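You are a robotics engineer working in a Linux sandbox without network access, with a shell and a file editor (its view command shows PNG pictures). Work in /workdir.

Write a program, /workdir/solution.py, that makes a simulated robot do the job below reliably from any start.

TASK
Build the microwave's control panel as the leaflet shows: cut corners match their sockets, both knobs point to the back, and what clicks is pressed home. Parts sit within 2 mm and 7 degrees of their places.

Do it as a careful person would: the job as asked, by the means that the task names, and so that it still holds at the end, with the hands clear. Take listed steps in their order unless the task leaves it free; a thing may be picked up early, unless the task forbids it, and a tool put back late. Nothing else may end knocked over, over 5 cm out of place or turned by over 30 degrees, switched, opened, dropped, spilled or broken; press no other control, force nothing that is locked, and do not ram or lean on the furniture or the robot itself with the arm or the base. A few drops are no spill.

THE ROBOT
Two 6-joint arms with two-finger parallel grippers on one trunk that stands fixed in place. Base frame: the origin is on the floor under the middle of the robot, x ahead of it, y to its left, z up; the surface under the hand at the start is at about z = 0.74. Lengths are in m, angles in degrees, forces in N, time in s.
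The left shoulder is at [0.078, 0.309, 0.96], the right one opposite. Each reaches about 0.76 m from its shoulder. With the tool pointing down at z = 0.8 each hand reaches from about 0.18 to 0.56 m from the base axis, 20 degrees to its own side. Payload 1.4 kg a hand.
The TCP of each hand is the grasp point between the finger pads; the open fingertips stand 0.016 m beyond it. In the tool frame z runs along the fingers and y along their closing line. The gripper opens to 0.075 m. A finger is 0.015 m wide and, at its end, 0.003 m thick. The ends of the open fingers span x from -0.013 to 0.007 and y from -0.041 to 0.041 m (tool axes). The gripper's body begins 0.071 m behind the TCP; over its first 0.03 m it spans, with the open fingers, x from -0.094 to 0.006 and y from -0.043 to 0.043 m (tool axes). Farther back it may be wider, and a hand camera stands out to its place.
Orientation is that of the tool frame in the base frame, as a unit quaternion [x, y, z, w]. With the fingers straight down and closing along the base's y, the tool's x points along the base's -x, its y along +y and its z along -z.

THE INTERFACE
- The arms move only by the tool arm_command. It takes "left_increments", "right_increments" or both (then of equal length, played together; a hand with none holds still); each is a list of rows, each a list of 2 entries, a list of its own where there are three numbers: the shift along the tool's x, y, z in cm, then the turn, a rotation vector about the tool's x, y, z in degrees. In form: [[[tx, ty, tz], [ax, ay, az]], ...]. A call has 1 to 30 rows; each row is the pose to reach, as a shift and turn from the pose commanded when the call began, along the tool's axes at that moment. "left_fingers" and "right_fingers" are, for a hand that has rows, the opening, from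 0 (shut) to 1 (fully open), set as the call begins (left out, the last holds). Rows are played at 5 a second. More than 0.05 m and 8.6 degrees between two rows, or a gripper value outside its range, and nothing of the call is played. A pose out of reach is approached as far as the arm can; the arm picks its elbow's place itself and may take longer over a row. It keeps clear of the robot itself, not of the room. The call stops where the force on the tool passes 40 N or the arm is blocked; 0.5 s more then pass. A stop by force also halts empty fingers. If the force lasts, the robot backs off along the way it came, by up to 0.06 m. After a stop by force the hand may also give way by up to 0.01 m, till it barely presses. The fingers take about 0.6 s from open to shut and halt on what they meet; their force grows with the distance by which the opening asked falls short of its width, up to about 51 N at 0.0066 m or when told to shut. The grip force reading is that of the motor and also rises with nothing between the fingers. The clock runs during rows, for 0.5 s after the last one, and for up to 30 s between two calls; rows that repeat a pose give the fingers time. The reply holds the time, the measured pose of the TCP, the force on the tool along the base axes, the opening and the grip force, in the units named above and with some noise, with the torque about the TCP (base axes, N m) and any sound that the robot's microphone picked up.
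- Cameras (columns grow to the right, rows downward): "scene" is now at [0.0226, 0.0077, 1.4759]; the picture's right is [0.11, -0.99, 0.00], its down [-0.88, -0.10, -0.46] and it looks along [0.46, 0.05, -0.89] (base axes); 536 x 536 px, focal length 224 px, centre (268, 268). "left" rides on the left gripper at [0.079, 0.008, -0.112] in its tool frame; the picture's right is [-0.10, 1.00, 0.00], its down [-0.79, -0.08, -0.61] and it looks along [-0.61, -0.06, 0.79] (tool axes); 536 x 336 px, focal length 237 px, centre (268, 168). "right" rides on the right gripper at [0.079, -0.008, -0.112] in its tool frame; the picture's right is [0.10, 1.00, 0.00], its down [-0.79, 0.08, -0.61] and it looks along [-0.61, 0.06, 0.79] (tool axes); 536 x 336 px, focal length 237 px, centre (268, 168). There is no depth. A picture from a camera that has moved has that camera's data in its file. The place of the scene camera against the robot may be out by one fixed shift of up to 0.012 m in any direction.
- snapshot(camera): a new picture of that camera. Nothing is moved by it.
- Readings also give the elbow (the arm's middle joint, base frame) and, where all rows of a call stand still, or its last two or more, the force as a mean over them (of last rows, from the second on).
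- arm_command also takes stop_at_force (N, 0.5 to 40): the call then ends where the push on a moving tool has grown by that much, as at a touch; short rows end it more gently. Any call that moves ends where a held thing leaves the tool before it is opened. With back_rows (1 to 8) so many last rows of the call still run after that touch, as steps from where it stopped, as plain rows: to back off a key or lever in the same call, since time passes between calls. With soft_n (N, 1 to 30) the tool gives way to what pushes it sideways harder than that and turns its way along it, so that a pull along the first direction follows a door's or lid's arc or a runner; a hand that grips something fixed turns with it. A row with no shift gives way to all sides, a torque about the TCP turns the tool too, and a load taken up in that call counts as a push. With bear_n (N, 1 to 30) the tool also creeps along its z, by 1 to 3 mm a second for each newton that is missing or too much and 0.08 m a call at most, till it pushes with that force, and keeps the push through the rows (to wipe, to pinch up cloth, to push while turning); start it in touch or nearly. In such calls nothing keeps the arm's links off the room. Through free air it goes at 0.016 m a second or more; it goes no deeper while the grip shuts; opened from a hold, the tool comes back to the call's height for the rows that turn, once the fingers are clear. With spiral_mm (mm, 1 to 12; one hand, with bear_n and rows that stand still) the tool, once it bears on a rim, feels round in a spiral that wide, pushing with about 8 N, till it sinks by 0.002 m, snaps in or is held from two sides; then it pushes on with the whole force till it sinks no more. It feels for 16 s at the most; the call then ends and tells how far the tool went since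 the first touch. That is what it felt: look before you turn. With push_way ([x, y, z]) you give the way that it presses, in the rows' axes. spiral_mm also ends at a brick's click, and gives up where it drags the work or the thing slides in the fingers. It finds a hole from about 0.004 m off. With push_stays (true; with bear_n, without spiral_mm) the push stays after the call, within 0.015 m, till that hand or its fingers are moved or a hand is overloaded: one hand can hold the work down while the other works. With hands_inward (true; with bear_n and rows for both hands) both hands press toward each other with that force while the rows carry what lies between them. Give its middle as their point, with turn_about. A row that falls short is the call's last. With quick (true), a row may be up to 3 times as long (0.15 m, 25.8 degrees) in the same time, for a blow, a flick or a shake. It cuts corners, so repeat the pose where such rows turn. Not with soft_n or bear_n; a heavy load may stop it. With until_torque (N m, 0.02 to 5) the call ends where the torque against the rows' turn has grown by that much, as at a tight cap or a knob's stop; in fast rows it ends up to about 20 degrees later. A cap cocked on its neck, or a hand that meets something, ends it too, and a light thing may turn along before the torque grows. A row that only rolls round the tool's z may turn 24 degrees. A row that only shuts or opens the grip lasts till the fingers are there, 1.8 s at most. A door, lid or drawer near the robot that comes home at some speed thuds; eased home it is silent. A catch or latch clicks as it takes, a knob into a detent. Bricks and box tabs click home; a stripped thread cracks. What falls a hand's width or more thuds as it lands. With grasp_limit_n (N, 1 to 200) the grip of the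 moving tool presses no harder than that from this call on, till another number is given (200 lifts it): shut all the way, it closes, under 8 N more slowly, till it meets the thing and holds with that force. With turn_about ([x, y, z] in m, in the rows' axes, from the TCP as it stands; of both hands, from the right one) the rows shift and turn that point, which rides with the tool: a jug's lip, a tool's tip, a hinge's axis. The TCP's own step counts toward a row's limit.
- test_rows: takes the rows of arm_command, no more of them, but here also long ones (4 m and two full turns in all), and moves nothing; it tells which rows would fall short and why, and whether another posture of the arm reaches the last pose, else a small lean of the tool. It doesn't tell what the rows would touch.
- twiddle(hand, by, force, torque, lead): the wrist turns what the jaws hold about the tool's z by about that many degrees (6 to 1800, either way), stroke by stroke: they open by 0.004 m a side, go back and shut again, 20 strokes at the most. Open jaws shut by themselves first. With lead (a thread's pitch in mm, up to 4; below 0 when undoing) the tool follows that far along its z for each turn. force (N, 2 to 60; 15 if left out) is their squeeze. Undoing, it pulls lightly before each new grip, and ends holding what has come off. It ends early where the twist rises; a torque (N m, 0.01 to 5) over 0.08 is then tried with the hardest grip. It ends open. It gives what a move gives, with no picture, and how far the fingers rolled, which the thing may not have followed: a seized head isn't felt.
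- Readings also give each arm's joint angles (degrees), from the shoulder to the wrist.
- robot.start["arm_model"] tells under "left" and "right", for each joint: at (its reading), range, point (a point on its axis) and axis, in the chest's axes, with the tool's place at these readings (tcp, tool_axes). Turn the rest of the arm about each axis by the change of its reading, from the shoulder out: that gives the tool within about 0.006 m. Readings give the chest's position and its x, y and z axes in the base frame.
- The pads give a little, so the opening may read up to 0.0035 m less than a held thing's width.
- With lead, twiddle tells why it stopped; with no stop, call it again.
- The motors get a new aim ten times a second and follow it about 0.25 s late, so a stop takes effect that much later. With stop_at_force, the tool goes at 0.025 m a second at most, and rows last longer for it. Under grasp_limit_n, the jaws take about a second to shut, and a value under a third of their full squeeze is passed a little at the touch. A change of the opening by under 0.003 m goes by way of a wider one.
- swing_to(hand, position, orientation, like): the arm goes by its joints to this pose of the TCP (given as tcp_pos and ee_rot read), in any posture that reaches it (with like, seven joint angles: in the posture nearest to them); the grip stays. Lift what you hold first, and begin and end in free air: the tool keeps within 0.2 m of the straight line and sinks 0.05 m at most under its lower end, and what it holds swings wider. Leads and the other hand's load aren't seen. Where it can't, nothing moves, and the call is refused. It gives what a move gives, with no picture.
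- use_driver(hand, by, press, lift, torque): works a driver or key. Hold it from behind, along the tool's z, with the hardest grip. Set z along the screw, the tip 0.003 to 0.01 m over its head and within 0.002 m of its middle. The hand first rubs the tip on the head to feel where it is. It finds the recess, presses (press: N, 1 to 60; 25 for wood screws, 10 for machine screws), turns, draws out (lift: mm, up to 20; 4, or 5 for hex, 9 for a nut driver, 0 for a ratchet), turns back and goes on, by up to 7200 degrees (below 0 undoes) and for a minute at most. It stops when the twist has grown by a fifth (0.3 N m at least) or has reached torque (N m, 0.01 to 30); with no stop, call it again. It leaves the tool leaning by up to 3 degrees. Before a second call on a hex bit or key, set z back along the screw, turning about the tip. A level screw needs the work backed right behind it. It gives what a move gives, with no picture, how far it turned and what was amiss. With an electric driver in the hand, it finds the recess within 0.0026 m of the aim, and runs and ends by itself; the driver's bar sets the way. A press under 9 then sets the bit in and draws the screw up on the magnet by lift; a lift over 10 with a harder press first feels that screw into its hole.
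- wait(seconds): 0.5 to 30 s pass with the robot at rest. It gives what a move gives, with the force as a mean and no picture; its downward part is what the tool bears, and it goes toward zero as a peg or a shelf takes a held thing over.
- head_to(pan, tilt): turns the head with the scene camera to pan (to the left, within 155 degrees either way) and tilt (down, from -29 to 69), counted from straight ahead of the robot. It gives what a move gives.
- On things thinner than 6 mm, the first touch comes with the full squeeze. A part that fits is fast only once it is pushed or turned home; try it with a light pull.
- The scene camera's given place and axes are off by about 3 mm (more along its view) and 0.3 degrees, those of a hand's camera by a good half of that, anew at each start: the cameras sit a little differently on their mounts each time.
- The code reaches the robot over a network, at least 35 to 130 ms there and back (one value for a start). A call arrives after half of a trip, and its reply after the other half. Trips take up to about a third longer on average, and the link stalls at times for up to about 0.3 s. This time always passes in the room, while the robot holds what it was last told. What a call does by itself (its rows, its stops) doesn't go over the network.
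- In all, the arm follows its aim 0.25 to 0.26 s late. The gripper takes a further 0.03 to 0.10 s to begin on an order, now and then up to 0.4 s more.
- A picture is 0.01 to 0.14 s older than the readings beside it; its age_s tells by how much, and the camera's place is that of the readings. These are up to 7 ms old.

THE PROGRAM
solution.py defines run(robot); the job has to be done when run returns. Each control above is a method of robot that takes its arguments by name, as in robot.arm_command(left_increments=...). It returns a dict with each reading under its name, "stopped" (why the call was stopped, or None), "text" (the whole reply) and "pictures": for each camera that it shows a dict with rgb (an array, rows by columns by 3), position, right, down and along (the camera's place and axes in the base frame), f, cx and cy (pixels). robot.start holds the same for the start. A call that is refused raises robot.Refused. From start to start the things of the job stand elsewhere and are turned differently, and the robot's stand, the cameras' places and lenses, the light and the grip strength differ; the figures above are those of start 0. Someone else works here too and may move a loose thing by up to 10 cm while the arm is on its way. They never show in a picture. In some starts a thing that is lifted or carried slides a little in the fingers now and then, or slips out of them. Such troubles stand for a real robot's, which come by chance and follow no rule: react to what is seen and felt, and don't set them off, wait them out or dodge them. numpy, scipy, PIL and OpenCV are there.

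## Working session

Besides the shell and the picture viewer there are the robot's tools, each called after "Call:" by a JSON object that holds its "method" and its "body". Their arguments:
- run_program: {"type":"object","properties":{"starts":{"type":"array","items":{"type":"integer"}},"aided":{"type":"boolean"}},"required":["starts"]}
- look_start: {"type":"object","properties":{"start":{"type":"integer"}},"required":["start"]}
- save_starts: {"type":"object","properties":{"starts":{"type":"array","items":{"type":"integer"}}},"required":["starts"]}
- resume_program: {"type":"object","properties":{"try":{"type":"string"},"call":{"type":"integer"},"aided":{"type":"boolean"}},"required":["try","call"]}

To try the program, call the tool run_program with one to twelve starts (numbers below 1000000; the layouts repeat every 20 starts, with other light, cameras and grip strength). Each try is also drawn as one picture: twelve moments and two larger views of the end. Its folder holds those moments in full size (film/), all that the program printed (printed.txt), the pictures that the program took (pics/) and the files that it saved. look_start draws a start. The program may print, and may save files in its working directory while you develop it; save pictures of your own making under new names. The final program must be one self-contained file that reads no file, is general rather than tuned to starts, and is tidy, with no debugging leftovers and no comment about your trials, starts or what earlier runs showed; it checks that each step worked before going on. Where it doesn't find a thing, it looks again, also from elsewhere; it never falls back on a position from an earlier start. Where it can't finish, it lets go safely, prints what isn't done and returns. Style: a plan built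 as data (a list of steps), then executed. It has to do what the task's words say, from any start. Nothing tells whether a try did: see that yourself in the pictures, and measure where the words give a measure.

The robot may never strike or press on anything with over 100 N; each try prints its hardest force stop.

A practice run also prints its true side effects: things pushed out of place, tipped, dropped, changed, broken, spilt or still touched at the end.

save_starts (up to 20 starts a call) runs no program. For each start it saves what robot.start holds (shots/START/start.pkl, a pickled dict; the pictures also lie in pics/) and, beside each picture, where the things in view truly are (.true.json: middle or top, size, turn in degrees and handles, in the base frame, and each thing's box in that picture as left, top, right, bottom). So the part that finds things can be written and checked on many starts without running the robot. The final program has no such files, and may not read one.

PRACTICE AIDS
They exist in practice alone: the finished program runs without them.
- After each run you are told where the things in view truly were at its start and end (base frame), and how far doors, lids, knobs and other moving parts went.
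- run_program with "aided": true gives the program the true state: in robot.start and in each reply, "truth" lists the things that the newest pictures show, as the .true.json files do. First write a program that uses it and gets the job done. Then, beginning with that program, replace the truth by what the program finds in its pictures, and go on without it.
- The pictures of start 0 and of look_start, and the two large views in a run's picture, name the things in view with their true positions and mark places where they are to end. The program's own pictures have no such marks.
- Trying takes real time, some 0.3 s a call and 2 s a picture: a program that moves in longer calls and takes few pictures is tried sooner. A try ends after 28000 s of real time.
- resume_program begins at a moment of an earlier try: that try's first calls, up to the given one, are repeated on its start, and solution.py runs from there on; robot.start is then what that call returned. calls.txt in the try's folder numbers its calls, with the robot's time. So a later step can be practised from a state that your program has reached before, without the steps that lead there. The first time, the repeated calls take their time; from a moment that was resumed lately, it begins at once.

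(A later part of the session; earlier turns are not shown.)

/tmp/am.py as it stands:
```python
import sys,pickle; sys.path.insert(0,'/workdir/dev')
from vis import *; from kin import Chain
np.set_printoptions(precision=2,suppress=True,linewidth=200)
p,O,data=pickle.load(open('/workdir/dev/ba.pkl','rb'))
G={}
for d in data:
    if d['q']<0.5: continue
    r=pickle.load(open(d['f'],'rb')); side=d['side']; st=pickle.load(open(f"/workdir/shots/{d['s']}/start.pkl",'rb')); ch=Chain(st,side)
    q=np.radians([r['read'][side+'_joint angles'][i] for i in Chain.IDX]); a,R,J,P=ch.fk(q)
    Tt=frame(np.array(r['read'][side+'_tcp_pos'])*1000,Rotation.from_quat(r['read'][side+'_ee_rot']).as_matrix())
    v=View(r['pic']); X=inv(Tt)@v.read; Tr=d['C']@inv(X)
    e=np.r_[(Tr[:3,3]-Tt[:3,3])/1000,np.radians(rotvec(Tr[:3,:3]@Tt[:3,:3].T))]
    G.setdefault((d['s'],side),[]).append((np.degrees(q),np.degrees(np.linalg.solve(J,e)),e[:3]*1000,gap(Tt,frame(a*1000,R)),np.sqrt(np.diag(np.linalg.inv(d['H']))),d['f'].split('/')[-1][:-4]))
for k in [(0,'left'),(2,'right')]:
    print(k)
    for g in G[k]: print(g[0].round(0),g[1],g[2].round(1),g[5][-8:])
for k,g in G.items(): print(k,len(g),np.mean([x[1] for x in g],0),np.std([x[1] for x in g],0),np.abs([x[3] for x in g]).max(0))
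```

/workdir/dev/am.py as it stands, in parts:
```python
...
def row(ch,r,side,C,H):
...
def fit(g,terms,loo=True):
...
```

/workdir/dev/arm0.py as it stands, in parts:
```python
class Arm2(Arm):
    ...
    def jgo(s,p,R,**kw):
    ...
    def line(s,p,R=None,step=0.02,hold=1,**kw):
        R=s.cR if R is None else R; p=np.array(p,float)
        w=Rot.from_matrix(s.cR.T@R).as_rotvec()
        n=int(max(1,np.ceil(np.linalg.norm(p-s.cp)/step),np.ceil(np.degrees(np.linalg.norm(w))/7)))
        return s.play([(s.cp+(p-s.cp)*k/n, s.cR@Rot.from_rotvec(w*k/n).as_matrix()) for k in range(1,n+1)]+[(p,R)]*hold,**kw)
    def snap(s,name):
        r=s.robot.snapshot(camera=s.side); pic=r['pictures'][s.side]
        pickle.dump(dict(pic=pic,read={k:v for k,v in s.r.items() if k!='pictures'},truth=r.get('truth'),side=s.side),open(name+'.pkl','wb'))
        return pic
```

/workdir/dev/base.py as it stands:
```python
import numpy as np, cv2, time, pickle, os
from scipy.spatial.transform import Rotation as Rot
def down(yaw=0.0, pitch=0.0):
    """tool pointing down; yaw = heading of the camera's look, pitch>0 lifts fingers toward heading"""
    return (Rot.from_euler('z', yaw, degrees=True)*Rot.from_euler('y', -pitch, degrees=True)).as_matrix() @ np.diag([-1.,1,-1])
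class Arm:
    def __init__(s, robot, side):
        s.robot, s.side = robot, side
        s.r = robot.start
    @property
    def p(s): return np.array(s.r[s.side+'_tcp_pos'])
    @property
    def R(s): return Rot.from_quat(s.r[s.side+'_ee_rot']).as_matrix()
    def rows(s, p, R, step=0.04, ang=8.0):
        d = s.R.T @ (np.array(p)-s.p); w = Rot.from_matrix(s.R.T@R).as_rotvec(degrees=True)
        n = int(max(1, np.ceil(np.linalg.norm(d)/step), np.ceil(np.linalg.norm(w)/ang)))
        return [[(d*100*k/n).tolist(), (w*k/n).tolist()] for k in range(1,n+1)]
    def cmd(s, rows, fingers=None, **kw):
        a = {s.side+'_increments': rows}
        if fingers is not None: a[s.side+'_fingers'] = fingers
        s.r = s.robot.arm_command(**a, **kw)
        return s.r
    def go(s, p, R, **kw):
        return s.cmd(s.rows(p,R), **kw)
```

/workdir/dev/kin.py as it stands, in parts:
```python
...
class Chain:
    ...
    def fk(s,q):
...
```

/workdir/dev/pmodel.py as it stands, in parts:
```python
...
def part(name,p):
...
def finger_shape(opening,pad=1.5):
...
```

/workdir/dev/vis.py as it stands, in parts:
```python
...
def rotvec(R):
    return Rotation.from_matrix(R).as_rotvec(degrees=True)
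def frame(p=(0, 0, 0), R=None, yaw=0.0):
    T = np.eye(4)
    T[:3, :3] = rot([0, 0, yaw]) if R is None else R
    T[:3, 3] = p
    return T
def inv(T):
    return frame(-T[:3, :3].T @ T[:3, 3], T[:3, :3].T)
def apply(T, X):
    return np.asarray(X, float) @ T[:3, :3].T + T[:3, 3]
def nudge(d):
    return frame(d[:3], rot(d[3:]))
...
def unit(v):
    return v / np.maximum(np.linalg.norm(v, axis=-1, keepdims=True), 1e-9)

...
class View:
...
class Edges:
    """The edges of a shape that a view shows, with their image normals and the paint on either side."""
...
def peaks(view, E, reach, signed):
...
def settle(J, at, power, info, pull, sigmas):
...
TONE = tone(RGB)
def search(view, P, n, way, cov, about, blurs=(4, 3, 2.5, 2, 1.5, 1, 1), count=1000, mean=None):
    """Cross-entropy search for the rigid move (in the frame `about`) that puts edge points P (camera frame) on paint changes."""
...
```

```bash
cd /workdir/dev
cat > /tmp/fb.py <<'EOF'
import sys,pickle,glob,time; sys.path.insert(0,'/workdir/dev')
from pmodel import *; from mont import mont
cv2.setNumThreads(1)
p=pickle.load(open('/workdir/dev/ba.pkl','rb'))[0]; boards=pickle.load(open('/tmp/boards.pkl','rb'))
S=part('board',p); FS=finger_shape(75,3); out=[]
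for s in map(int,sys.argv[1:]):
    b=boards[s]; TB=frame([b[0],b[1],756.6],yaw=b[2]); corr={}
    for f in sorted(glob.glob(f'/workdir/runs/007_start{s}/c*.pkl')):
        d=pickle.load(open(f,'rb')); v=View(d['pic']); side=d['side']
        Tt=frame(np.array(d['read'][side+'_tcp_pos'])*1000,Rotation.from_quat(d['read'][side+'_ee_rot']).as_matrix()); hid=[(FS,inv(v.read)@Tt)]
        T=corr.get(side,np.eye(4))@inv(v.read)@TB
        E=Edges(v,S,T,hid); k=np.flatnonzero(E.pa!=E.pb); k=k[::max(1,len(k)//250)]
        M,sc=search(v,apply(T,S.X[E.idx[k]]),E.n[k],unit(TONE[np.maximum(E.pb[k],0)]-TONE[np.maximum(E.pa[k],0)]),np.diag(np.array([6,6,6,2,2,2.])**2),frame([0,0,100]),(6,5,4,3,2.5,2,1.5,1))
        T=M@T
        for reach in (4,2.5,2):
            E=Edges(v,S,T,hid); at,m=peaks(v,E,reach,True); pw=np.minimum(m/40,1)**2*(E.pa!=E.pb)[:,None]
            dd,H,w=settle(E.J,at,pw,np.eye(6)*1e-3,np.zeros(6),np.geomspace(reach/2,0.7,6)); T=T@nudge(dd)
        q=w.sum(1)[E.pa!=E.pb].mean()
        P=apply(T,S.X[E.idx]); g=E.J[:,:3]@T[:3,:3].T; J=np.c_[g,np.radians(np.cross(P,g))]
        if q>0.65: corr[side]=T@inv(TB)@v.read
        out.append(dict(f=f,s=s,side=side,T=T,TB=TB,q=q,H=J.T@(J*w.sum(1)[:,None]),sc=sc))
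    pickle.dump([o for o in out if o['s']==s],open(f'/workdir/dev/fb{s}.pkl','wb'))
print(np.percentile([o['q'] for o in out],[0,2,5,10,50,100]).round(2))
EOF
export OMP_NUM_THREADS=1 OPENBLAS_NUM_THREADS=1; time (python3 /tmp/fb.py 7 9 & python3 /tmp/fb.py 18; wait)
cat > /tmp/t.py <<'EOF'
import sys,pickle; sys.path.insert(0,'/workdir/dev')
from am import *
G={}
for s in (7,9,18):
    log=pickle.load(open(f'/workdir/runs/007_start{s}/log.pk','rb')); 
    for d in pickle.load(open(f'/workdir/dev/fb{s}.pkl','rb')):
        if d['q']<0.62: continue
        r=pickle.load(open(d['f'],'rb')); side=d['side']; ch=Chain(pickle.load(open(f"/workdir/shots/{s}/start.pkl",'rb')),side)
        x=row(ch,r,side,d['TB']@inv(d['T']),d['H']); n=int(d['f'][-7:-4])
        i=[i for i,l in enumerate(log) if l['tag']==f'c{n:03d}' or l.get('pic')==n][0]; l=log[i]
        q=np.radians(x['q']); pm=np.array(r['read'][side+'_tcp_pos']); Rm=Rotation.from_quat(r['read'][side+'_ee_rot']).as_matrix()
        lag=np.degrees(np.linalg.solve(ch.fk(q)[2],np.r_[l['cp']-pm,np.radians(rotvec(l['cR']@Rm.T))]))
        x['B']['lag']=(x['Jc']*lag,0.5); x['B']['lsg']=(x['Jc']*np.sign(lag),0.3); x['B']['yaw']=(x['B']['base'][0][:,5:],3.); x['lag']=lag; x['step']=l['tag'][0]=='s'
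        G.setdefault((s,side),[]).append(x)
pickle.dump(G,open('/tmp/G.pkl','wb'))
b=['off','cam','base','yaw']
for ex in ([],['tau'],['lag'],['lsg'],['sgn'],['gain'],['link'],['sin'],['sin2'],['tool'],['tau','lag'],['tau','sgn'],['tau','lag','sgn','gain','link']):
    print(ex,np.sqrt((np.vstack([fit([x for x in g if not x['step']],b+ex)[1] for g in G.values()]).clip(-3,3)**2).mean(0)))
g=G[7,'right']; s,o=fit(g,b)
for x,e in list(zip(g,o))[-21:]: print(e,x['lag'])
EOF
python3 /tmp/t.py
```

```text
[0.16 0.22 0.75 0.77 0.8  0.84]
[0.01 0.14 0.17 0.71 0.78 0.83]
[] [1.34 1.42 1.3  0.49 0.63 0.21]
['tau'] [1.34 1.41 1.3  0.48 0.64 0.2 ]
['lag'] [1.25 1.15 1.32 0.47 0.61 0.15]
['lsg'] [1.25 1.18 1.27 0.48 0.63 0.16]
['sgn'] [1.34 1.42 1.3  0.48 0.63 0.21]
['gain'] [1.28 1.31 1.31 0.48 0.65 0.21]
['link'] [1.28 1.32 1.32 0.48 0.63 0.21]
['sin'] [1.3  1.3  1.28 0.48 0.65 0.21]
['sin2'] [1.32 1.31 1.29 0.48 0.64 0.21]
['tool'] [1.34 1.43 1.3  0.48 0.63 0.2 ]
['tau', 'lag'] [1.23 1.13 1.32 0.46 0.62 0.15]
['tau', 'sgn'] [1.34 1.41 1.3  0.48 0.65 0.2 ]
['tau', 'lag', 'sgn', 'gain', 'link'] [1.18 1.07 1.34 0.44 0.61 0.16]
[-1.12  1.42  0.44  0.02 -0.1   0.19] [-0.29  0.69 -0.44  0.11  0.3   0.15]
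[-0.94  1.5   0.4   0.   -0.01  0.18] [-0.29  0.65 -0.39  0.03  0.16 -0.05]
[-0.99  1.34  0.53 -0.    0.08  0.1 ] [-0.35  0.77 -0.4  -0.01  0.06 -0.21]
[-0.32  0.7   0.25  0.02  0.12  0.11] [-0.17 -0.09  1.18 -0.79  0.18 -0.05]
[ 0.03 -0.42  0.06 -0.05 -0.08 -0.04] [-0.01 -0.9   1.17 -0.99  0.3   0.21]
[ 0.64 -1.1  -0.35 -0.04 -0.14 -0.14] [ 0.13 -1.04  0.93 -0.93  0.4   0.29]
[ 0.3  -0.85 -0.06 -0.04 -0.12 -0.15] [ 0.05 -0.46 -0.32 -0.29  0.35  0.11]
[ 0.54 -1.45 -0.   -0.05 -0.13 -0.15] [ 0.1  -0.12 -0.5   0.1   0.36  0.21]
[ 0.51 -1.16  0.29 -0.03 -0.13 -0.13] [ 0.36  0.42 -0.72  0.49  0.48  0.41]
[ 0.57 -1.36  0.28  0.02 -0.09 -0.11] [ 0.37  0.64 -0.32  0.18  0.56  0.31]
[-0.02 -0.4   0.08  0.01 -0.08 -0.03] [ 0.06  0.18  0.6  -0.35  0.42 -0.09]
[-0.88  1.24 -0.19 -0.04 -0.1   0.12] [-0.23 -0.27  0.62 -0.55  0.25 -0.29]
[-0.85  1.37 -0.23 -0.08 -0.1   0.11] [-0.32 -0.72  0.37 -0.5   0.04 -0.3 ]
[-0.67  0.73 -0.01 -0.05 -0.17  0.07] [-0.1  -0.49 -0.3  -0.06  0.02 -0.08]
[-0.19  0.07 -0.08 -0.09 -0.13 -0.04] [ 0.03 -0.51 -0.2   0.11  0.21  0.05]
[-0.03 -0.27 -0.18 -0.07 -0.11 -0.05] [-0.06 -0.87 -0.28  0.31  0.06  0.07]
[-0.19 -0.08 -0.25 -0.07 -0.1  -0.03] [-0.06 -1.02 -0.24  0.42  0.06  0.07]
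[-0.23 -0.12  0.   -0.07 -0.11 -0.03] [-0.07 -0.63  0.11 -0.32  0.05  0.06]
[-0.2  -0.    0.03 -0.08 -0.06 -0.03] [-0.01 -0.11  0.31 -0.35  0.12  0.19]
[-0.03  0.04  0.44 -0.06 -0.1  -0.04] [-0.01  0.24  0.27 -0.34  0.19  0.09]
[-0.05 -0.08  0.07 -0.06 -0.09 -0.03] [-0.01  0.07  0.25  0.11  0.19  0.12]
real	2m15.698s
user	3m11.152s
sys	0m15.416s
```

```bash
cd /workdir/dev; cat > /tmp/t.py <<'EOF'
import sys,pickle; sys.path.insert(0,'/workdir/dev')
from am import *
G=pickle.load(open('/tmp/G.pkl','rb'))
b=['off','cam','base','yaw']
for k,g in G.items():
    g=[x for x in g if not x['step']]
    s,o=fit(g,b+['lsg']); print(k,len(g),np.median(np.abs(o),0)*1.48,'\n    ',s)
for k in [(18,'right')]:
    g=[x for x in G[k] if not x['step']]; s,o=fit(g,b+['lsg'])
    for x,e in list(zip(g,o))[:18]: print(x['q'].round(0),e,x['e'])
EOF
python3 /tmp/t.py
```

```text
(7, 'right') 36 [0.54 0.61 0.51 0.15 0.25 0.1 ] 
     [ 0.56  0.55  0.08 -0.55  0.1  -0.46 -0.82  0.11 -3.94  0.06  0.08  0.33  0.89 -0.31 -1.35  0.03 -2.67  0.17  0.17 -0.53 -0.15 -0.08  0.01 -0.27 -0.15]
(7, 'left') 29 [1.14 0.78 0.58 0.31 0.22 0.11] 
     [-0.96  0.41  0.3  -3.03 -1.76 -0.63 -0.67  0.22 -0.07  0.87  0.08  0.34 -9.16 -0.04  0.53  0.06 -2.58  0.29  0.29 -0.47 -0.09 -0.13  0.07 -0.36 -0.2 ]
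(9, 'right') 26 [1.41 0.96 0.91 0.2  0.42 0.12] 
     [ 0.26  0.45 -0.3   2.28 -0.21 -0.66 -0.35  1.98  0.26  1.09  0.45  0.42  4.49 -7.3  -3.26 -0.16 -1.86  0.08  0.08 -0.61 -0.28 -0.13 -0.18 -0.28 -0.12]
(9, 'left') 34 [0.54 0.51 1.15 0.27 0.38 0.16] 
     [-0.33  1.05 -0.1   1.3   0.46 -1.25  0.12  0.11 -1.62  1.76  0.93  0.76 -0.46 -8.15 -1.42 -0.24 -3.81  0.1   0.1  -0.43 -0.18  0.03 -0.01 -0.35 -0.17]
(18, 'right') 31 [1.08 1.03 1.48 0.34 0.31 0.12] 
     [-0.45  1.33 -0.47  1.89 -0.02 -0.57 -2.45  0.56  1.37  1.85  0.55  1.19 -0.54  4.37 -2.26  0.69 -3.15 -0.13 -0.13 -0.52 -0.11 -0.07  0.11 -0.17 -0.22]
(18, 'left') 36 [0.7  0.67 0.56 0.2  0.17 0.13] 
     [ 0.23  0.51  0.36 -1.37 -0.76 -1.09  0.71  1.08  1.83  0.71  0.23  0.09 -4.04  4.81 -0.74  0.34 -3.17 -0.07 -0.07 -0.4  -0.1  -0.09 -0.04 -0.35 -0.08]
[ 52.  73.  29.  52. 107.  31.] [-2.19 -2.77 -1.63 -0.27  0.14  0.16] [ -9.01 -10.78   3.31   3.32  -1.12  -3.39]
[ 47.  63.  42.  54. 107.  38.] [ 2.85  1.45  5.28  0.69 -0.85  0.05] [-3.69 -5.29  3.6   1.92 -0.95 -2.83]
[36. 45. 78. 40. 88. -6.] [-0.2   0.67  0.91 -0.29 -0.21 -0.31] [ 2.46 -1.79  2.32  4.17 -0.36 -0.37]
[ 41.  22. 108.  22.  94.   8.] [-0.82  1.35 -2.62 -0.61 -0.21 -0.63] [ 3.15 -5.23  3.71  4.26 -1.37 -1.59]
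[42. 35. 81. 48. 97. 24.] [ 0.09  0.69  0.88  0.04  0.18 -0.13] [-0.64 -2.49  2.48  3.78 -1.35 -1.71]
[46. 69. 35. 50. 94.  9.] [-4.83 -6.47 -9.67 -1.32  1.09  0.  ] [ -6.36 -15.12   0.26   5.79  -0.87  -1.74]
[38. 54. 51. 68. 91.  4.] [ 0.42  0.48 -0.65  0.01 -0.31  0.01] [ 1.41 -2.47  3.5   3.83 -0.5  -0.75]
[45. 53. 50. 64. 92. 11.] [-0.03  1.58 -0.2  -0.2   0.12 -0.16] [-0.75 -2.23  5.05  4.29 -1.09 -1.08]
[45. 32. 90. 32. 98. 17.] [-1.61  0.5  -2.55 -0.25 -0.42 -0.2 ] [ 2.15 -8.11  2.93  3.61 -0.99 -2.39]
[44. 47. 58. 55. 89. -2.] [ 1.23  0.07  0.24 -0.11 -0.15 -0.01] [-0.13 -3.03  3.88  4.3  -0.25 -0.82]
[ 58.  49.  64.  49. 116.  52.] [ 6.66  7.5  12.5   1.67 -0.87  0.06] [-0.06  2.14  9.62  0.89 -1.08 -2.71]
[ 48.  48.  58.  68. 101.  54.] [ 0.65 -0.35 -1.08 -0.01 -0.1   0.18] [-1.57 -7.89  5.84  1.94 -2.1  -3.25]
[38. 63. 40. 67. 96. 28.] [ 3.66  3.12  7.67  1.01 -1.07  0.16] [-0.86  0.17  0.23  2.15 -0.65 -1.43]
[46. 60. 39. 70. 95. 24.] [ 0.1   0.9  -0.41 -0.29  0.08 -0.35] [-1.08 -3.65  5.49  3.92 -2.   -1.68]
[35. 70. 31. 70. 90. -6.] [-10.32  -7.74 -10.84  -0.89   1.84   0.14] [  1.16 -14.68   0.02   6.     0.75   0.24]
[ 48.  65.  32.  80. 120.  82.] [-3.96 -3.84 -7.17 -0.97  1.   -0.18] [ -9.21 -16.66   7.59   0.52  -2.49  -5.23]
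[ 40.  30.  89.  36.  85. -10.] [-0.51 -0.1  -1.24 -0.22 -0.03 -0.07] [ 2.04 -3.74  4.11  4.32  0.05 -0.27]
[ 34.  58.  41.  71.  84. -35.] [-4.89 -2.28 -8.73 -0.35  0.39 -0.03] [ 5.8  -8.98  7.15  3.97  1.5   1.47]
```

```bash
cd /workdir/dev; cat > /tmp/t.py <<'EOF'
import sys,pickle; sys.path.insert(0,'/workdir/dev')
from am import *
G=pickle.load(open('/tmp/G.pkl','rb'))
b=['off','cam','base','yaw']
log=pickle.load(open(f'/workdir/runs/007_start18/log.pk','rb'))
D=[d for d in pickle.load(open(f'/workdir/dev/fb18.pkl','rb')) if d['q']>=0.62 and d['side']=='right']
g=[x for x in G[18,'right'] if not x['step']]; s,o=fit(g,b+['lsg'])
for x,e,d in list(zip(g,o,D))[:18]:
    r=pickle.load(open(d['f'],'rb')); Tt=frame(np.array(r['read']['right_tcp_pos'])*1000,Rotation.from_quat(r['read']['right_ee_rot']).as_matrix())
    print(d['f'][-8:-4],x['q'].round(0)[1:3],e[:3],(inv(Tt)@View(r['pic']).read)[:3,3],r['pic']['age_s'],round(d['q'],2),x['lag'],r['read']['clock'])
EOF
python3 /tmp/t.py
```

```text
c000 [73. 29.] [-2.19 -2.77 -1.63] [  79.71   -7.01 -112.94] 0.138 0.76 [ 0.05  0.23  0.14 -0.34  0.35  0.38] 7.8
c001 [63. 42.] [2.85 1.45 5.28] [  79.63   -7.18 -112.89] 0.136 0.79 [-0.17 -1.17  2.28 -0.98  0.27  0.37] 9.0
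c002 [45. 78.] [-0.2   0.67  0.91] [  79.93   -6.64 -112.5 ] 0.129 0.76 [-0.2  -1.02  0.26 -0.12 -0.27 -0.3 ] 11.1
c003 [ 22. 108.] [-0.82  1.35 -2.62] [  79.64   -6.72 -113.26] 0.111 0.74 [ 0.38 -0.84  0.42 -0.49  0.62  0.38] 12.6
c004 [35. 81.] [0.09 0.69 0.88] [  79.68   -7.1  -112.73] 0.132 0.8 [ 0.16  0.77 -0.77  0.28  0.48  0.14] 14.0
c005 [69. 35.] [-4.83 -6.47 -9.67] [  79.69   -6.44 -112.83] 0.121 0.8 [ 0.36  0.84 -1.79  0.7  -0.19 -0.4 ] 15.8
c006 [54. 51.] [ 0.42  0.48 -0.65] [  79.66   -6.76 -112.53] 0.114 0.8 [-0.28 -1.3   0.41 -0.17 -0.34 -0.25] 17.7
c007 [53. 50.] [-0.03  1.58 -0.2 ] [  79.52   -6.57 -112.7 ] 0.142 0.8 [ 0.13 -1.03 -0.35 -0.39  0.53  0.27] 18.9
c008 [32. 90.] [-1.61  0.5  -2.55] [  79.3    -7.07 -112.9 ] 0.11 0.78 [-0.15 -1.23  0.87 -0.89  0.62  0.47] 20.4
c009 [47. 58.] [1.23 0.07 0.24] [  79.26   -6.5  -112.66] 0.126 0.81 [-0.24  1.2  -1.48  1.04 -0.25 -0.26] 22.1
c011 [49. 64.] [ 6.66  7.5  12.5 ] [  77.69   -4.98 -112.8 ] 0.121 0.76 [ 0.23 -1.02  0.62 -1.06  0.51  0.49] 26.0
c012 [48. 58.] [ 0.65 -0.35 -1.08] [  80.03   -7.43 -112.88] 0.13 0.77 [-0.23 -0.9  -0.85  0.53 -0.33  0.33] 27.9
c014 [63. 40.] [3.66 3.12 7.67] [  80.27   -7.54 -112.29] 0.125 0.81 [-0.24 -1.3   1.38 -0.5   0.32  0.67] 32.4
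c015 [60. 39.] [ 0.1   0.9  -0.41] [  79.62   -6.97 -112.44] 0.124 0.8 [ 0.19 -0.74 -0.18  0.43 -0.05 -0.36] 33.9
c016 [70. 31.] [-10.32  -7.74 -10.84] [  78.93   -6.87 -112.8 ] 0.129 0.77 [-0.27  0.48 -0.81  0.03 -0.57 -0.59] 35.5
c018 [65. 32.] [-3.96 -3.84 -7.17] [  80.37   -8.83 -112.21] 0.118 0.78 [ 0.24  0.87 -2.05  0.61  0.38  0.39] 40.0
c019 [30. 89.] [-0.51 -0.1  -1.24] [  79.16   -6.54 -112.55] 0.115 0.78 [-0.18 -1.07  0.56 -0.33 -0.15 -0.24] 43.5
c020 [58. 41.] [-4.89 -2.28 -8.73] [  79.19   -6.37 -112.49] 0.137 0.8 [-0.23  0.92 -1.48  0.82 -0.34 -0.22] 45.1
```

```bash
cd /workdir
cat > dev/e1.py <<'EOF'
def run(robot):
    log=[]
    A={s:Arm2(robot,s) for s in ('left','right')}
    L,R=A['left'],A['right']
    def rec(a,tag):
        log.append(dict(tag=tag,side=a.side,cp=a.cp.copy(),cR=a.cR.copy(),read={k:v for k,v in a.r.items() if k!='pictures'}))
    R.jgo([0.36,-0.07,0.84],down(0,0))
    L.jgo([0.34,0.10,0.96],down(-90,40))
    k=0
    for p,hd,pt,fg in (([0.36,-0.07,0.84],0,0,1),([0.36,-0.07,0.84],0,0,0.),([0.34,-0.03,0.83],90,0,0.5),([0.34,-0.04,0.83],-90,0,0.5),([0.34,-0.04,0.83],-90,0,0.)):
        R.jgo(p,down(hd,pt),fingers=fg); R.r=robot.wait(seconds=1); L.r=R.r; L.snap(f'g{k}'); k+=1
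    L.jgo([0.28,0.42,0.95],down(0,10))
    for p,pt in (([0.36,-0.40],0),([0.42,-0.40],15),([0.45,-0.42],30),([0.52,-0.43],45),([0.56,-0.44],52),([0.58,-0.44],60)):
        R.jgo(p+[0.80],down(-15,pt),fingers=0.5)
        R.line(p+[0.775],step=0.01,hold=2); rec(R,f't{pt}')
        for i in range(14):
            R.line(R.cp-[0,0,0.005],hold=0); rec(R,f't{pt}')
        R.r=robot.wait(seconds=1); rec(R,f't{pt}'); R.snap(f't{pt}')
        R.line(p+[0.82],step=0.01)
    pickle.dump(log,open('log.pk','wb'))
EOF
cat dev/base.py dev/kin.py dev/arm0.py dev/vis.py dev/e1.py > solution.py
```

```text
(no output)
```

Call:
{"method": "run_program", "body": {"starts": [18]}}

```text
start 18: the program ran to its end; ended at 132 s after 130 calls; force stops 4, the hardest at 42 N; side effects: none; picture: runs/008_start18/film.png
truly, at the start (base frame, m): power selector middle [0.48, 0.47, 0.758], turned 130.0 degrees; stop keycap middle [0.484, -0.167, 0.751], turned 156.0 degrees; start keycap middle [0.382, -0.138, 0.751], turned -7.0 degrees; door plunger middle [0.363, -0.027, 0.756], turned -145.0 degrees; display module middle [0.391, 0.097, 0.749], turned 86.0 degrees; relay middle [0.33, 0.275, 0.748], turned 82.0 degrees; buzzer middle [0.416, 0.17, 0.747], turned 18.0 degrees; line fuse middle [0.42, 0.381, 0.755], turned -50.0 degrees; microswitch middle [0.321, -0.283, 0.748], turned 159.0 degrees; fascia middle [0.611, 0.071, 0.748], turned -88.0 degrees; display bezel middle [0.412, -0.21, 0.746], turned 169.0 degrees; small knob middle [0.432, -0.135, 0.749], turned -5.0 degrees; large knob middle [0.573, -0.19, 0.749], turned -156.0 degrees; grooved block middle [0.42, 0.381, 0.747], turned -50.0 degrees
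truly, at the end (base frame, m): power selector middle [0.48, 0.47, 0.758], turned 130.0 degrees; clockwork timer middle [0.563, 0.352, 0.758], turned 108.0 degrees; stop keycap middle [0.484, -0.167, 0.751], turned 156.0 degrees; start keycap middle [0.382, -0.138, 0.751], turned -7.0 degrees; door plunger middle [0.363, -0.027, 0.756], turned -145.0 degrees; display module middle [0.391, 0.097, 0.749], turned 86.0 degrees; relay middle [0.33, 0.275, 0.748], turned 82.0 degrees; microswitch middle [0.321, -0.283, 0.748], turned 159.0 degrees; fascia middle [0.611, 0.071, 0.748], turned -88.0 degrees; display bezel middle [0.412, -0.21, 0.746], turned 169.0 degrees; small knob middle [0.432, -0.135, 0.749], turned -5.0 degrees; large knob middle [0.573, -0.19, 0.749], turned -156.0 degrees; grooved block middle [0.42, 0.381, 0.747], turned -50.0 degrees
STOP None ['right hand out of reach, approached as far as the arm can: row 11 (row 11: the arm would meet the other arm; short by 0.005 m and 7.0 degrees)']
unreachable [ 0.34 -0.04  0.83] -9.639313816454154
unreachable [ 0.34 -0.04  0.83] -9.639313816454154
STOP stopped in row 1 (right hand): the force on the tool passed its limit at 42 N (the readings are from after the stop); the commanded pose is now the measured one []
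STOP stopped in row 1 (right hand): the force on the tool passed its limit at 41 N (the readings are from after the stop); the commanded pose is now the measured one []
STOP stopped in row 1 (right hand): the force on the tool passed its limit at 40 N (the readings are from after the stop); the commanded pose is now the measured one []
STOP stopped in row 1 (right hand): the force on the tool passed its limit at 40 N (the readings are from after the stop); the commanded pose is now the measured one []
```

```bash
cd /workdir; ls dev runs runs/008_start18; wc -l dev/*.py; cat dev/base.py dev/kin.py dev/arm0.py dev/e1.py
```

```text
dev:
am.py
arm0.py
ba.pkl
ba.py
base.py
bmodel.py
crop.py
e1.py
fb18.pkl
fb7.pkl
fb9.pkl
kin.py
mont.py
pmodel.py
vis.py

runs:
002_start1
003_start0
004_start0
005_start0
006_start13
006_start2
007_start18
007_start7
007_start9
008_start18

runs/008_start18:
calls.txt
film
film.png
g0.pkl
g1.pkl
g2.pkl
g3.pkl
g4.pkl
log.pk
pics
printed.txt
solution.py
t0.pkl
t15.pkl
t30.pkl
t45.pkl
t52.pkl
t60.pkl
   37 dev/am.py
   40 dev/arm0.py
   59 dev/ba.py
   24 dev/base.py
   17 dev/bmodel.py
   18 dev/crop.py
   20 dev/e1.py
   33 dev/kin.py
   14 dev/mont.py
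   46 dev/pmodel.py
  174 dev/vis.py
  482 total
import numpy as np, cv2, time, pickle, os
from scipy.spatial.transform import Rotation as Rot
def down(yaw=0.0, pitch=0.0):
    """tool pointing down; yaw = heading of the camera's look, pitch>0 lifts fingers toward heading"""
    return (Rot.from_euler('z', yaw, degrees=True)*Rot.from_euler('y', -pitch, degrees=True)).as_matrix() @ np.diag([-1.,1,-1])
class Arm:
    def __init__(s, robot, side):
        s.robot, s.side = robot, side
        s.r = robot.start
    @property
    def p(s): return np.array(s.r[s.side+'_tcp_pos'])
    @property
    def R(s): return Rot.from_quat(s.r[s.side+'_ee_rot']).as_matrix()
    def rows(s, p, R, step=0.04, ang=8.0):
        d = s.R.T @ (np.array(p)-s.p); w = Rot.from_matrix(s.R.T@R).as_rotvec(degrees=True)
        n = int(max(1, np.ceil(np.linalg.norm(d)/step), np.ceil(np.linalg.norm(w)/ang)))
        return [[(d*100*k/n).tolist(), (w*k/n).tolist()] for k in range(1,n+1)]
    def cmd(s, rows, fingers=None, **kw):
        a = {s.side+'_increments': rows}
        if fingers is not None: a[s.side+'_fingers'] = fingers
        s.r = s.robot.arm_command(**a, **kw)
        return s.r
    def go(s, p, R, **kw):
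        return s.cmd(s.rows(p,R), **kw)
import numpy as np
from scipy.spatial.transform import Rotation as Rot
class Chain:
    IDX=[0,1,3,4,5,6]
    def __init__(s, start, side):
        m=start['arm_model'][side]
        o=np.array(start['chest position']); A=np.array(start['chest axes']).T
        s.at=np.radians([m['at'][i] for i in s.IDX])
        s.lim=np.radians([m['range'][i] for i in s.IDX])
        s.pts=np.array([o+A@m['point'][i] for i in s.IDX])
        ax=np.array([A@m['axis'][i] for i in s.IDX]); s.ax=ax/np.linalg.norm(ax,axis=1)[:,None]
        s.p0=o+A@m['tcp']; s.R0=Rot.from_matrix(A@np.array(m['tool_axes']).T).as_matrix()
    def fk(s,q):
        R=np.eye(3); t=np.zeros(3); P=[]; W=[]
        for a,p,d in zip(s.ax,s.pts,q-s.at):
            P.append(R@p+t); W.append(R@a)
            K=np.array([[0,-a[2],a[1]],[a[2],0,-a[0]],[-a[1],a[0],0]])
            r=np.eye(3)+np.sin(d)*K+(1-np.cos(d))*K@K
            t=t+R@(p-r@p); R=R@r
        p=R@s.p0+t; W=np.array(W); P=np.array(P)
        return p,R@s.R0,np.vstack([np.cross(W,p-P).T,W.T]),P
    def ik(s,p,R,q0=None):
        q=np.radians([0,45,70,65,90,0.]) if q0 is None else q0.copy()
        for i in range(60):
            a,b,J,_=s.fk(q)
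            e=np.r_[p-a,0.2*Rot.from_matrix(R@b.T).as_rotvec()]
            if np.linalg.norm(e)<1e-5: break
            J=J*np.array([1,1,1,.2,.2,.2])[:,None]
            d=J.T@np.linalg.solve(J@J.T+1e-4*np.eye(6),e)
            q=q+d*min(1,0.4/np.abs(d).max())
        ok=np.linalg.norm(e)<1e-3
        margin=np.degrees(np.minimum(q-s.lim[:,0],s.lim[:,1]-q).min()) if ok else -99
        return q,margin
class Arm2(Arm):
    def __init__(s, robot, side):
        super().__init__(robot, side)
        s.ch=Chain(robot.start, side)
        s.cp,s.cR=s.p,s.R
        s.base=s.ch.pts[0]
    @property
    def q(s): return np.radians([s.r[s.side+'_joint angles'][i] for i in Chain.IDX])
    def play(s, poses, **kw):
        for i in range(0,len(poses),30):
            part=poses[i:i+30]
            rows=[[(s.cR.T@(p-s.cp)*100).tolist(), Rot.from_matrix(s.cR.T@R).as_rotvec(degrees=True).tolist()] for p,R in part]
            r=s.cmd(rows,**kw)
            s.cp,s.cR=part[-1]
            if r['stopped'] or 'out of reach' in r['text']:
                print('STOP',r['stopped'],[l for l in r['text'].split('\n') if 'reach' in l]); s.cp,s.cR=s.p,s.R; break
        return r
    def jgo(s,p,R,**kw):
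        p=np.array(p,float)
        q0,_=s.ch.ik(s.cp,s.cR,s.q); 
        q1,m=s.ch.ik(p,R,s.seed(p))
        if m<1: print('unreachable',p,m); return None
        T=[s.ch.fk(q0+(q1-q0)*t)[:2] for t in np.linspace(0,1,101)]
        out=[];last=(s.cp,s.cR)
        for i,(a,b) in enumerate(T[1:],1):
            if np.linalg.norm(a-last[0])>0.035 or Rot.from_matrix(last[1].T@b).magnitude()>np.radians(6.5): out.append((a,b)); last=(a,b)
        out.append((p,R)); out.append((p,R))
        return s.play(out,**kw)
    def seed(s,p):
        az=np.arctan2(p[1]-s.base[1],p[0]-s.base[0])
        return np.r_[az*s.ch.ax[0][2],np.radians([45,70,65,90,0])]
    def line(s,p,R=None,step=0.02,hold=1,**kw):
        R=s.cR if R is None else R; p=np.array(p,float)
        w=Rot.from_matrix(s.cR.T@R).as_rotvec()
        n=int(max(1,np.ceil(np.linalg.norm(p-s.cp)/step),np.ceil(np.degrees(np.linalg.norm(w))/7)))
        return s.play([(s.cp+(p-s.cp)*k/n, s.cR@Rot.from_rotvec(w*k/n).as_matrix()) for k in range(1,n+1)]+[(p,R)]*hold,**kw)
    def snap(s,name):
        r=s.robot.snapshot(camera=s.side); pic=r['pictures'][s.side]
        pickle.dump(dict(pic=pic,read={k:v for k,v in s.r.items() if k!='pictures'},truth=r.get('truth'),side=s.side),open(name+'.pkl','wb'))
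        return pic
def run(robot):
    log=[]
    A={s:Arm2(robot,s) for s in ('left','right')}
    L,R=A['left'],A['right']
    def rec(a,tag):
        log.append(dict(tag=tag,side=a.side,cp=a.cp.copy(),cR=a.cR.copy(),read={k:v for k,v in a.r.items() if k!='pictures'}))
    R.jgo([0.36,-0.07,0.84],down(0,0))
    L.jgo([0.34,0.10,0.96],down(-90,40))
    k=0
    for p,hd,pt,fg in (([0.36,-0.07,0.84],0,0,1),([0.36,-0.07,0.84],0,0,0.),([0.34,-0.03,0.83],90,0,0.5),([0.34,-0.04,0.83],-90,0,0.5),([0.34,-0.04,0.83],-90,0,0.)):
        R.jgo(p,down(hd,pt),fingers=fg); R.r=robot.wait(seconds=1); L.r=R.r; L.snap(f'g{k}'); k+=1
    L.jgo([0.28,0.42,0.95],down(0,10))
    for p,pt in (([0.36,-0.40],0),([0.42,-0.40],15),([0.45,-0.42],30),([0.52,-0.43],45),([0.56,-0.44],52),([0.58,-0.44],60)):
        R.jgo(p+[0.80],down(-15,pt),fingers=0.5)
        R.line(p+[0.775],step=0.01,hold=2); rec(R,f't{pt}')
        for i in range(14):
            R.line(R.cp-[0,0,0.005],hold=0); rec(R,f't{pt}')
        R.r=robot.wait(seconds=1); rec(R,f't{pt}'); R.snap(f't{pt}')
        R.line(p+[0.82],step=0.01)
    pickle.dump(log,open('log.pk','wb'))
```

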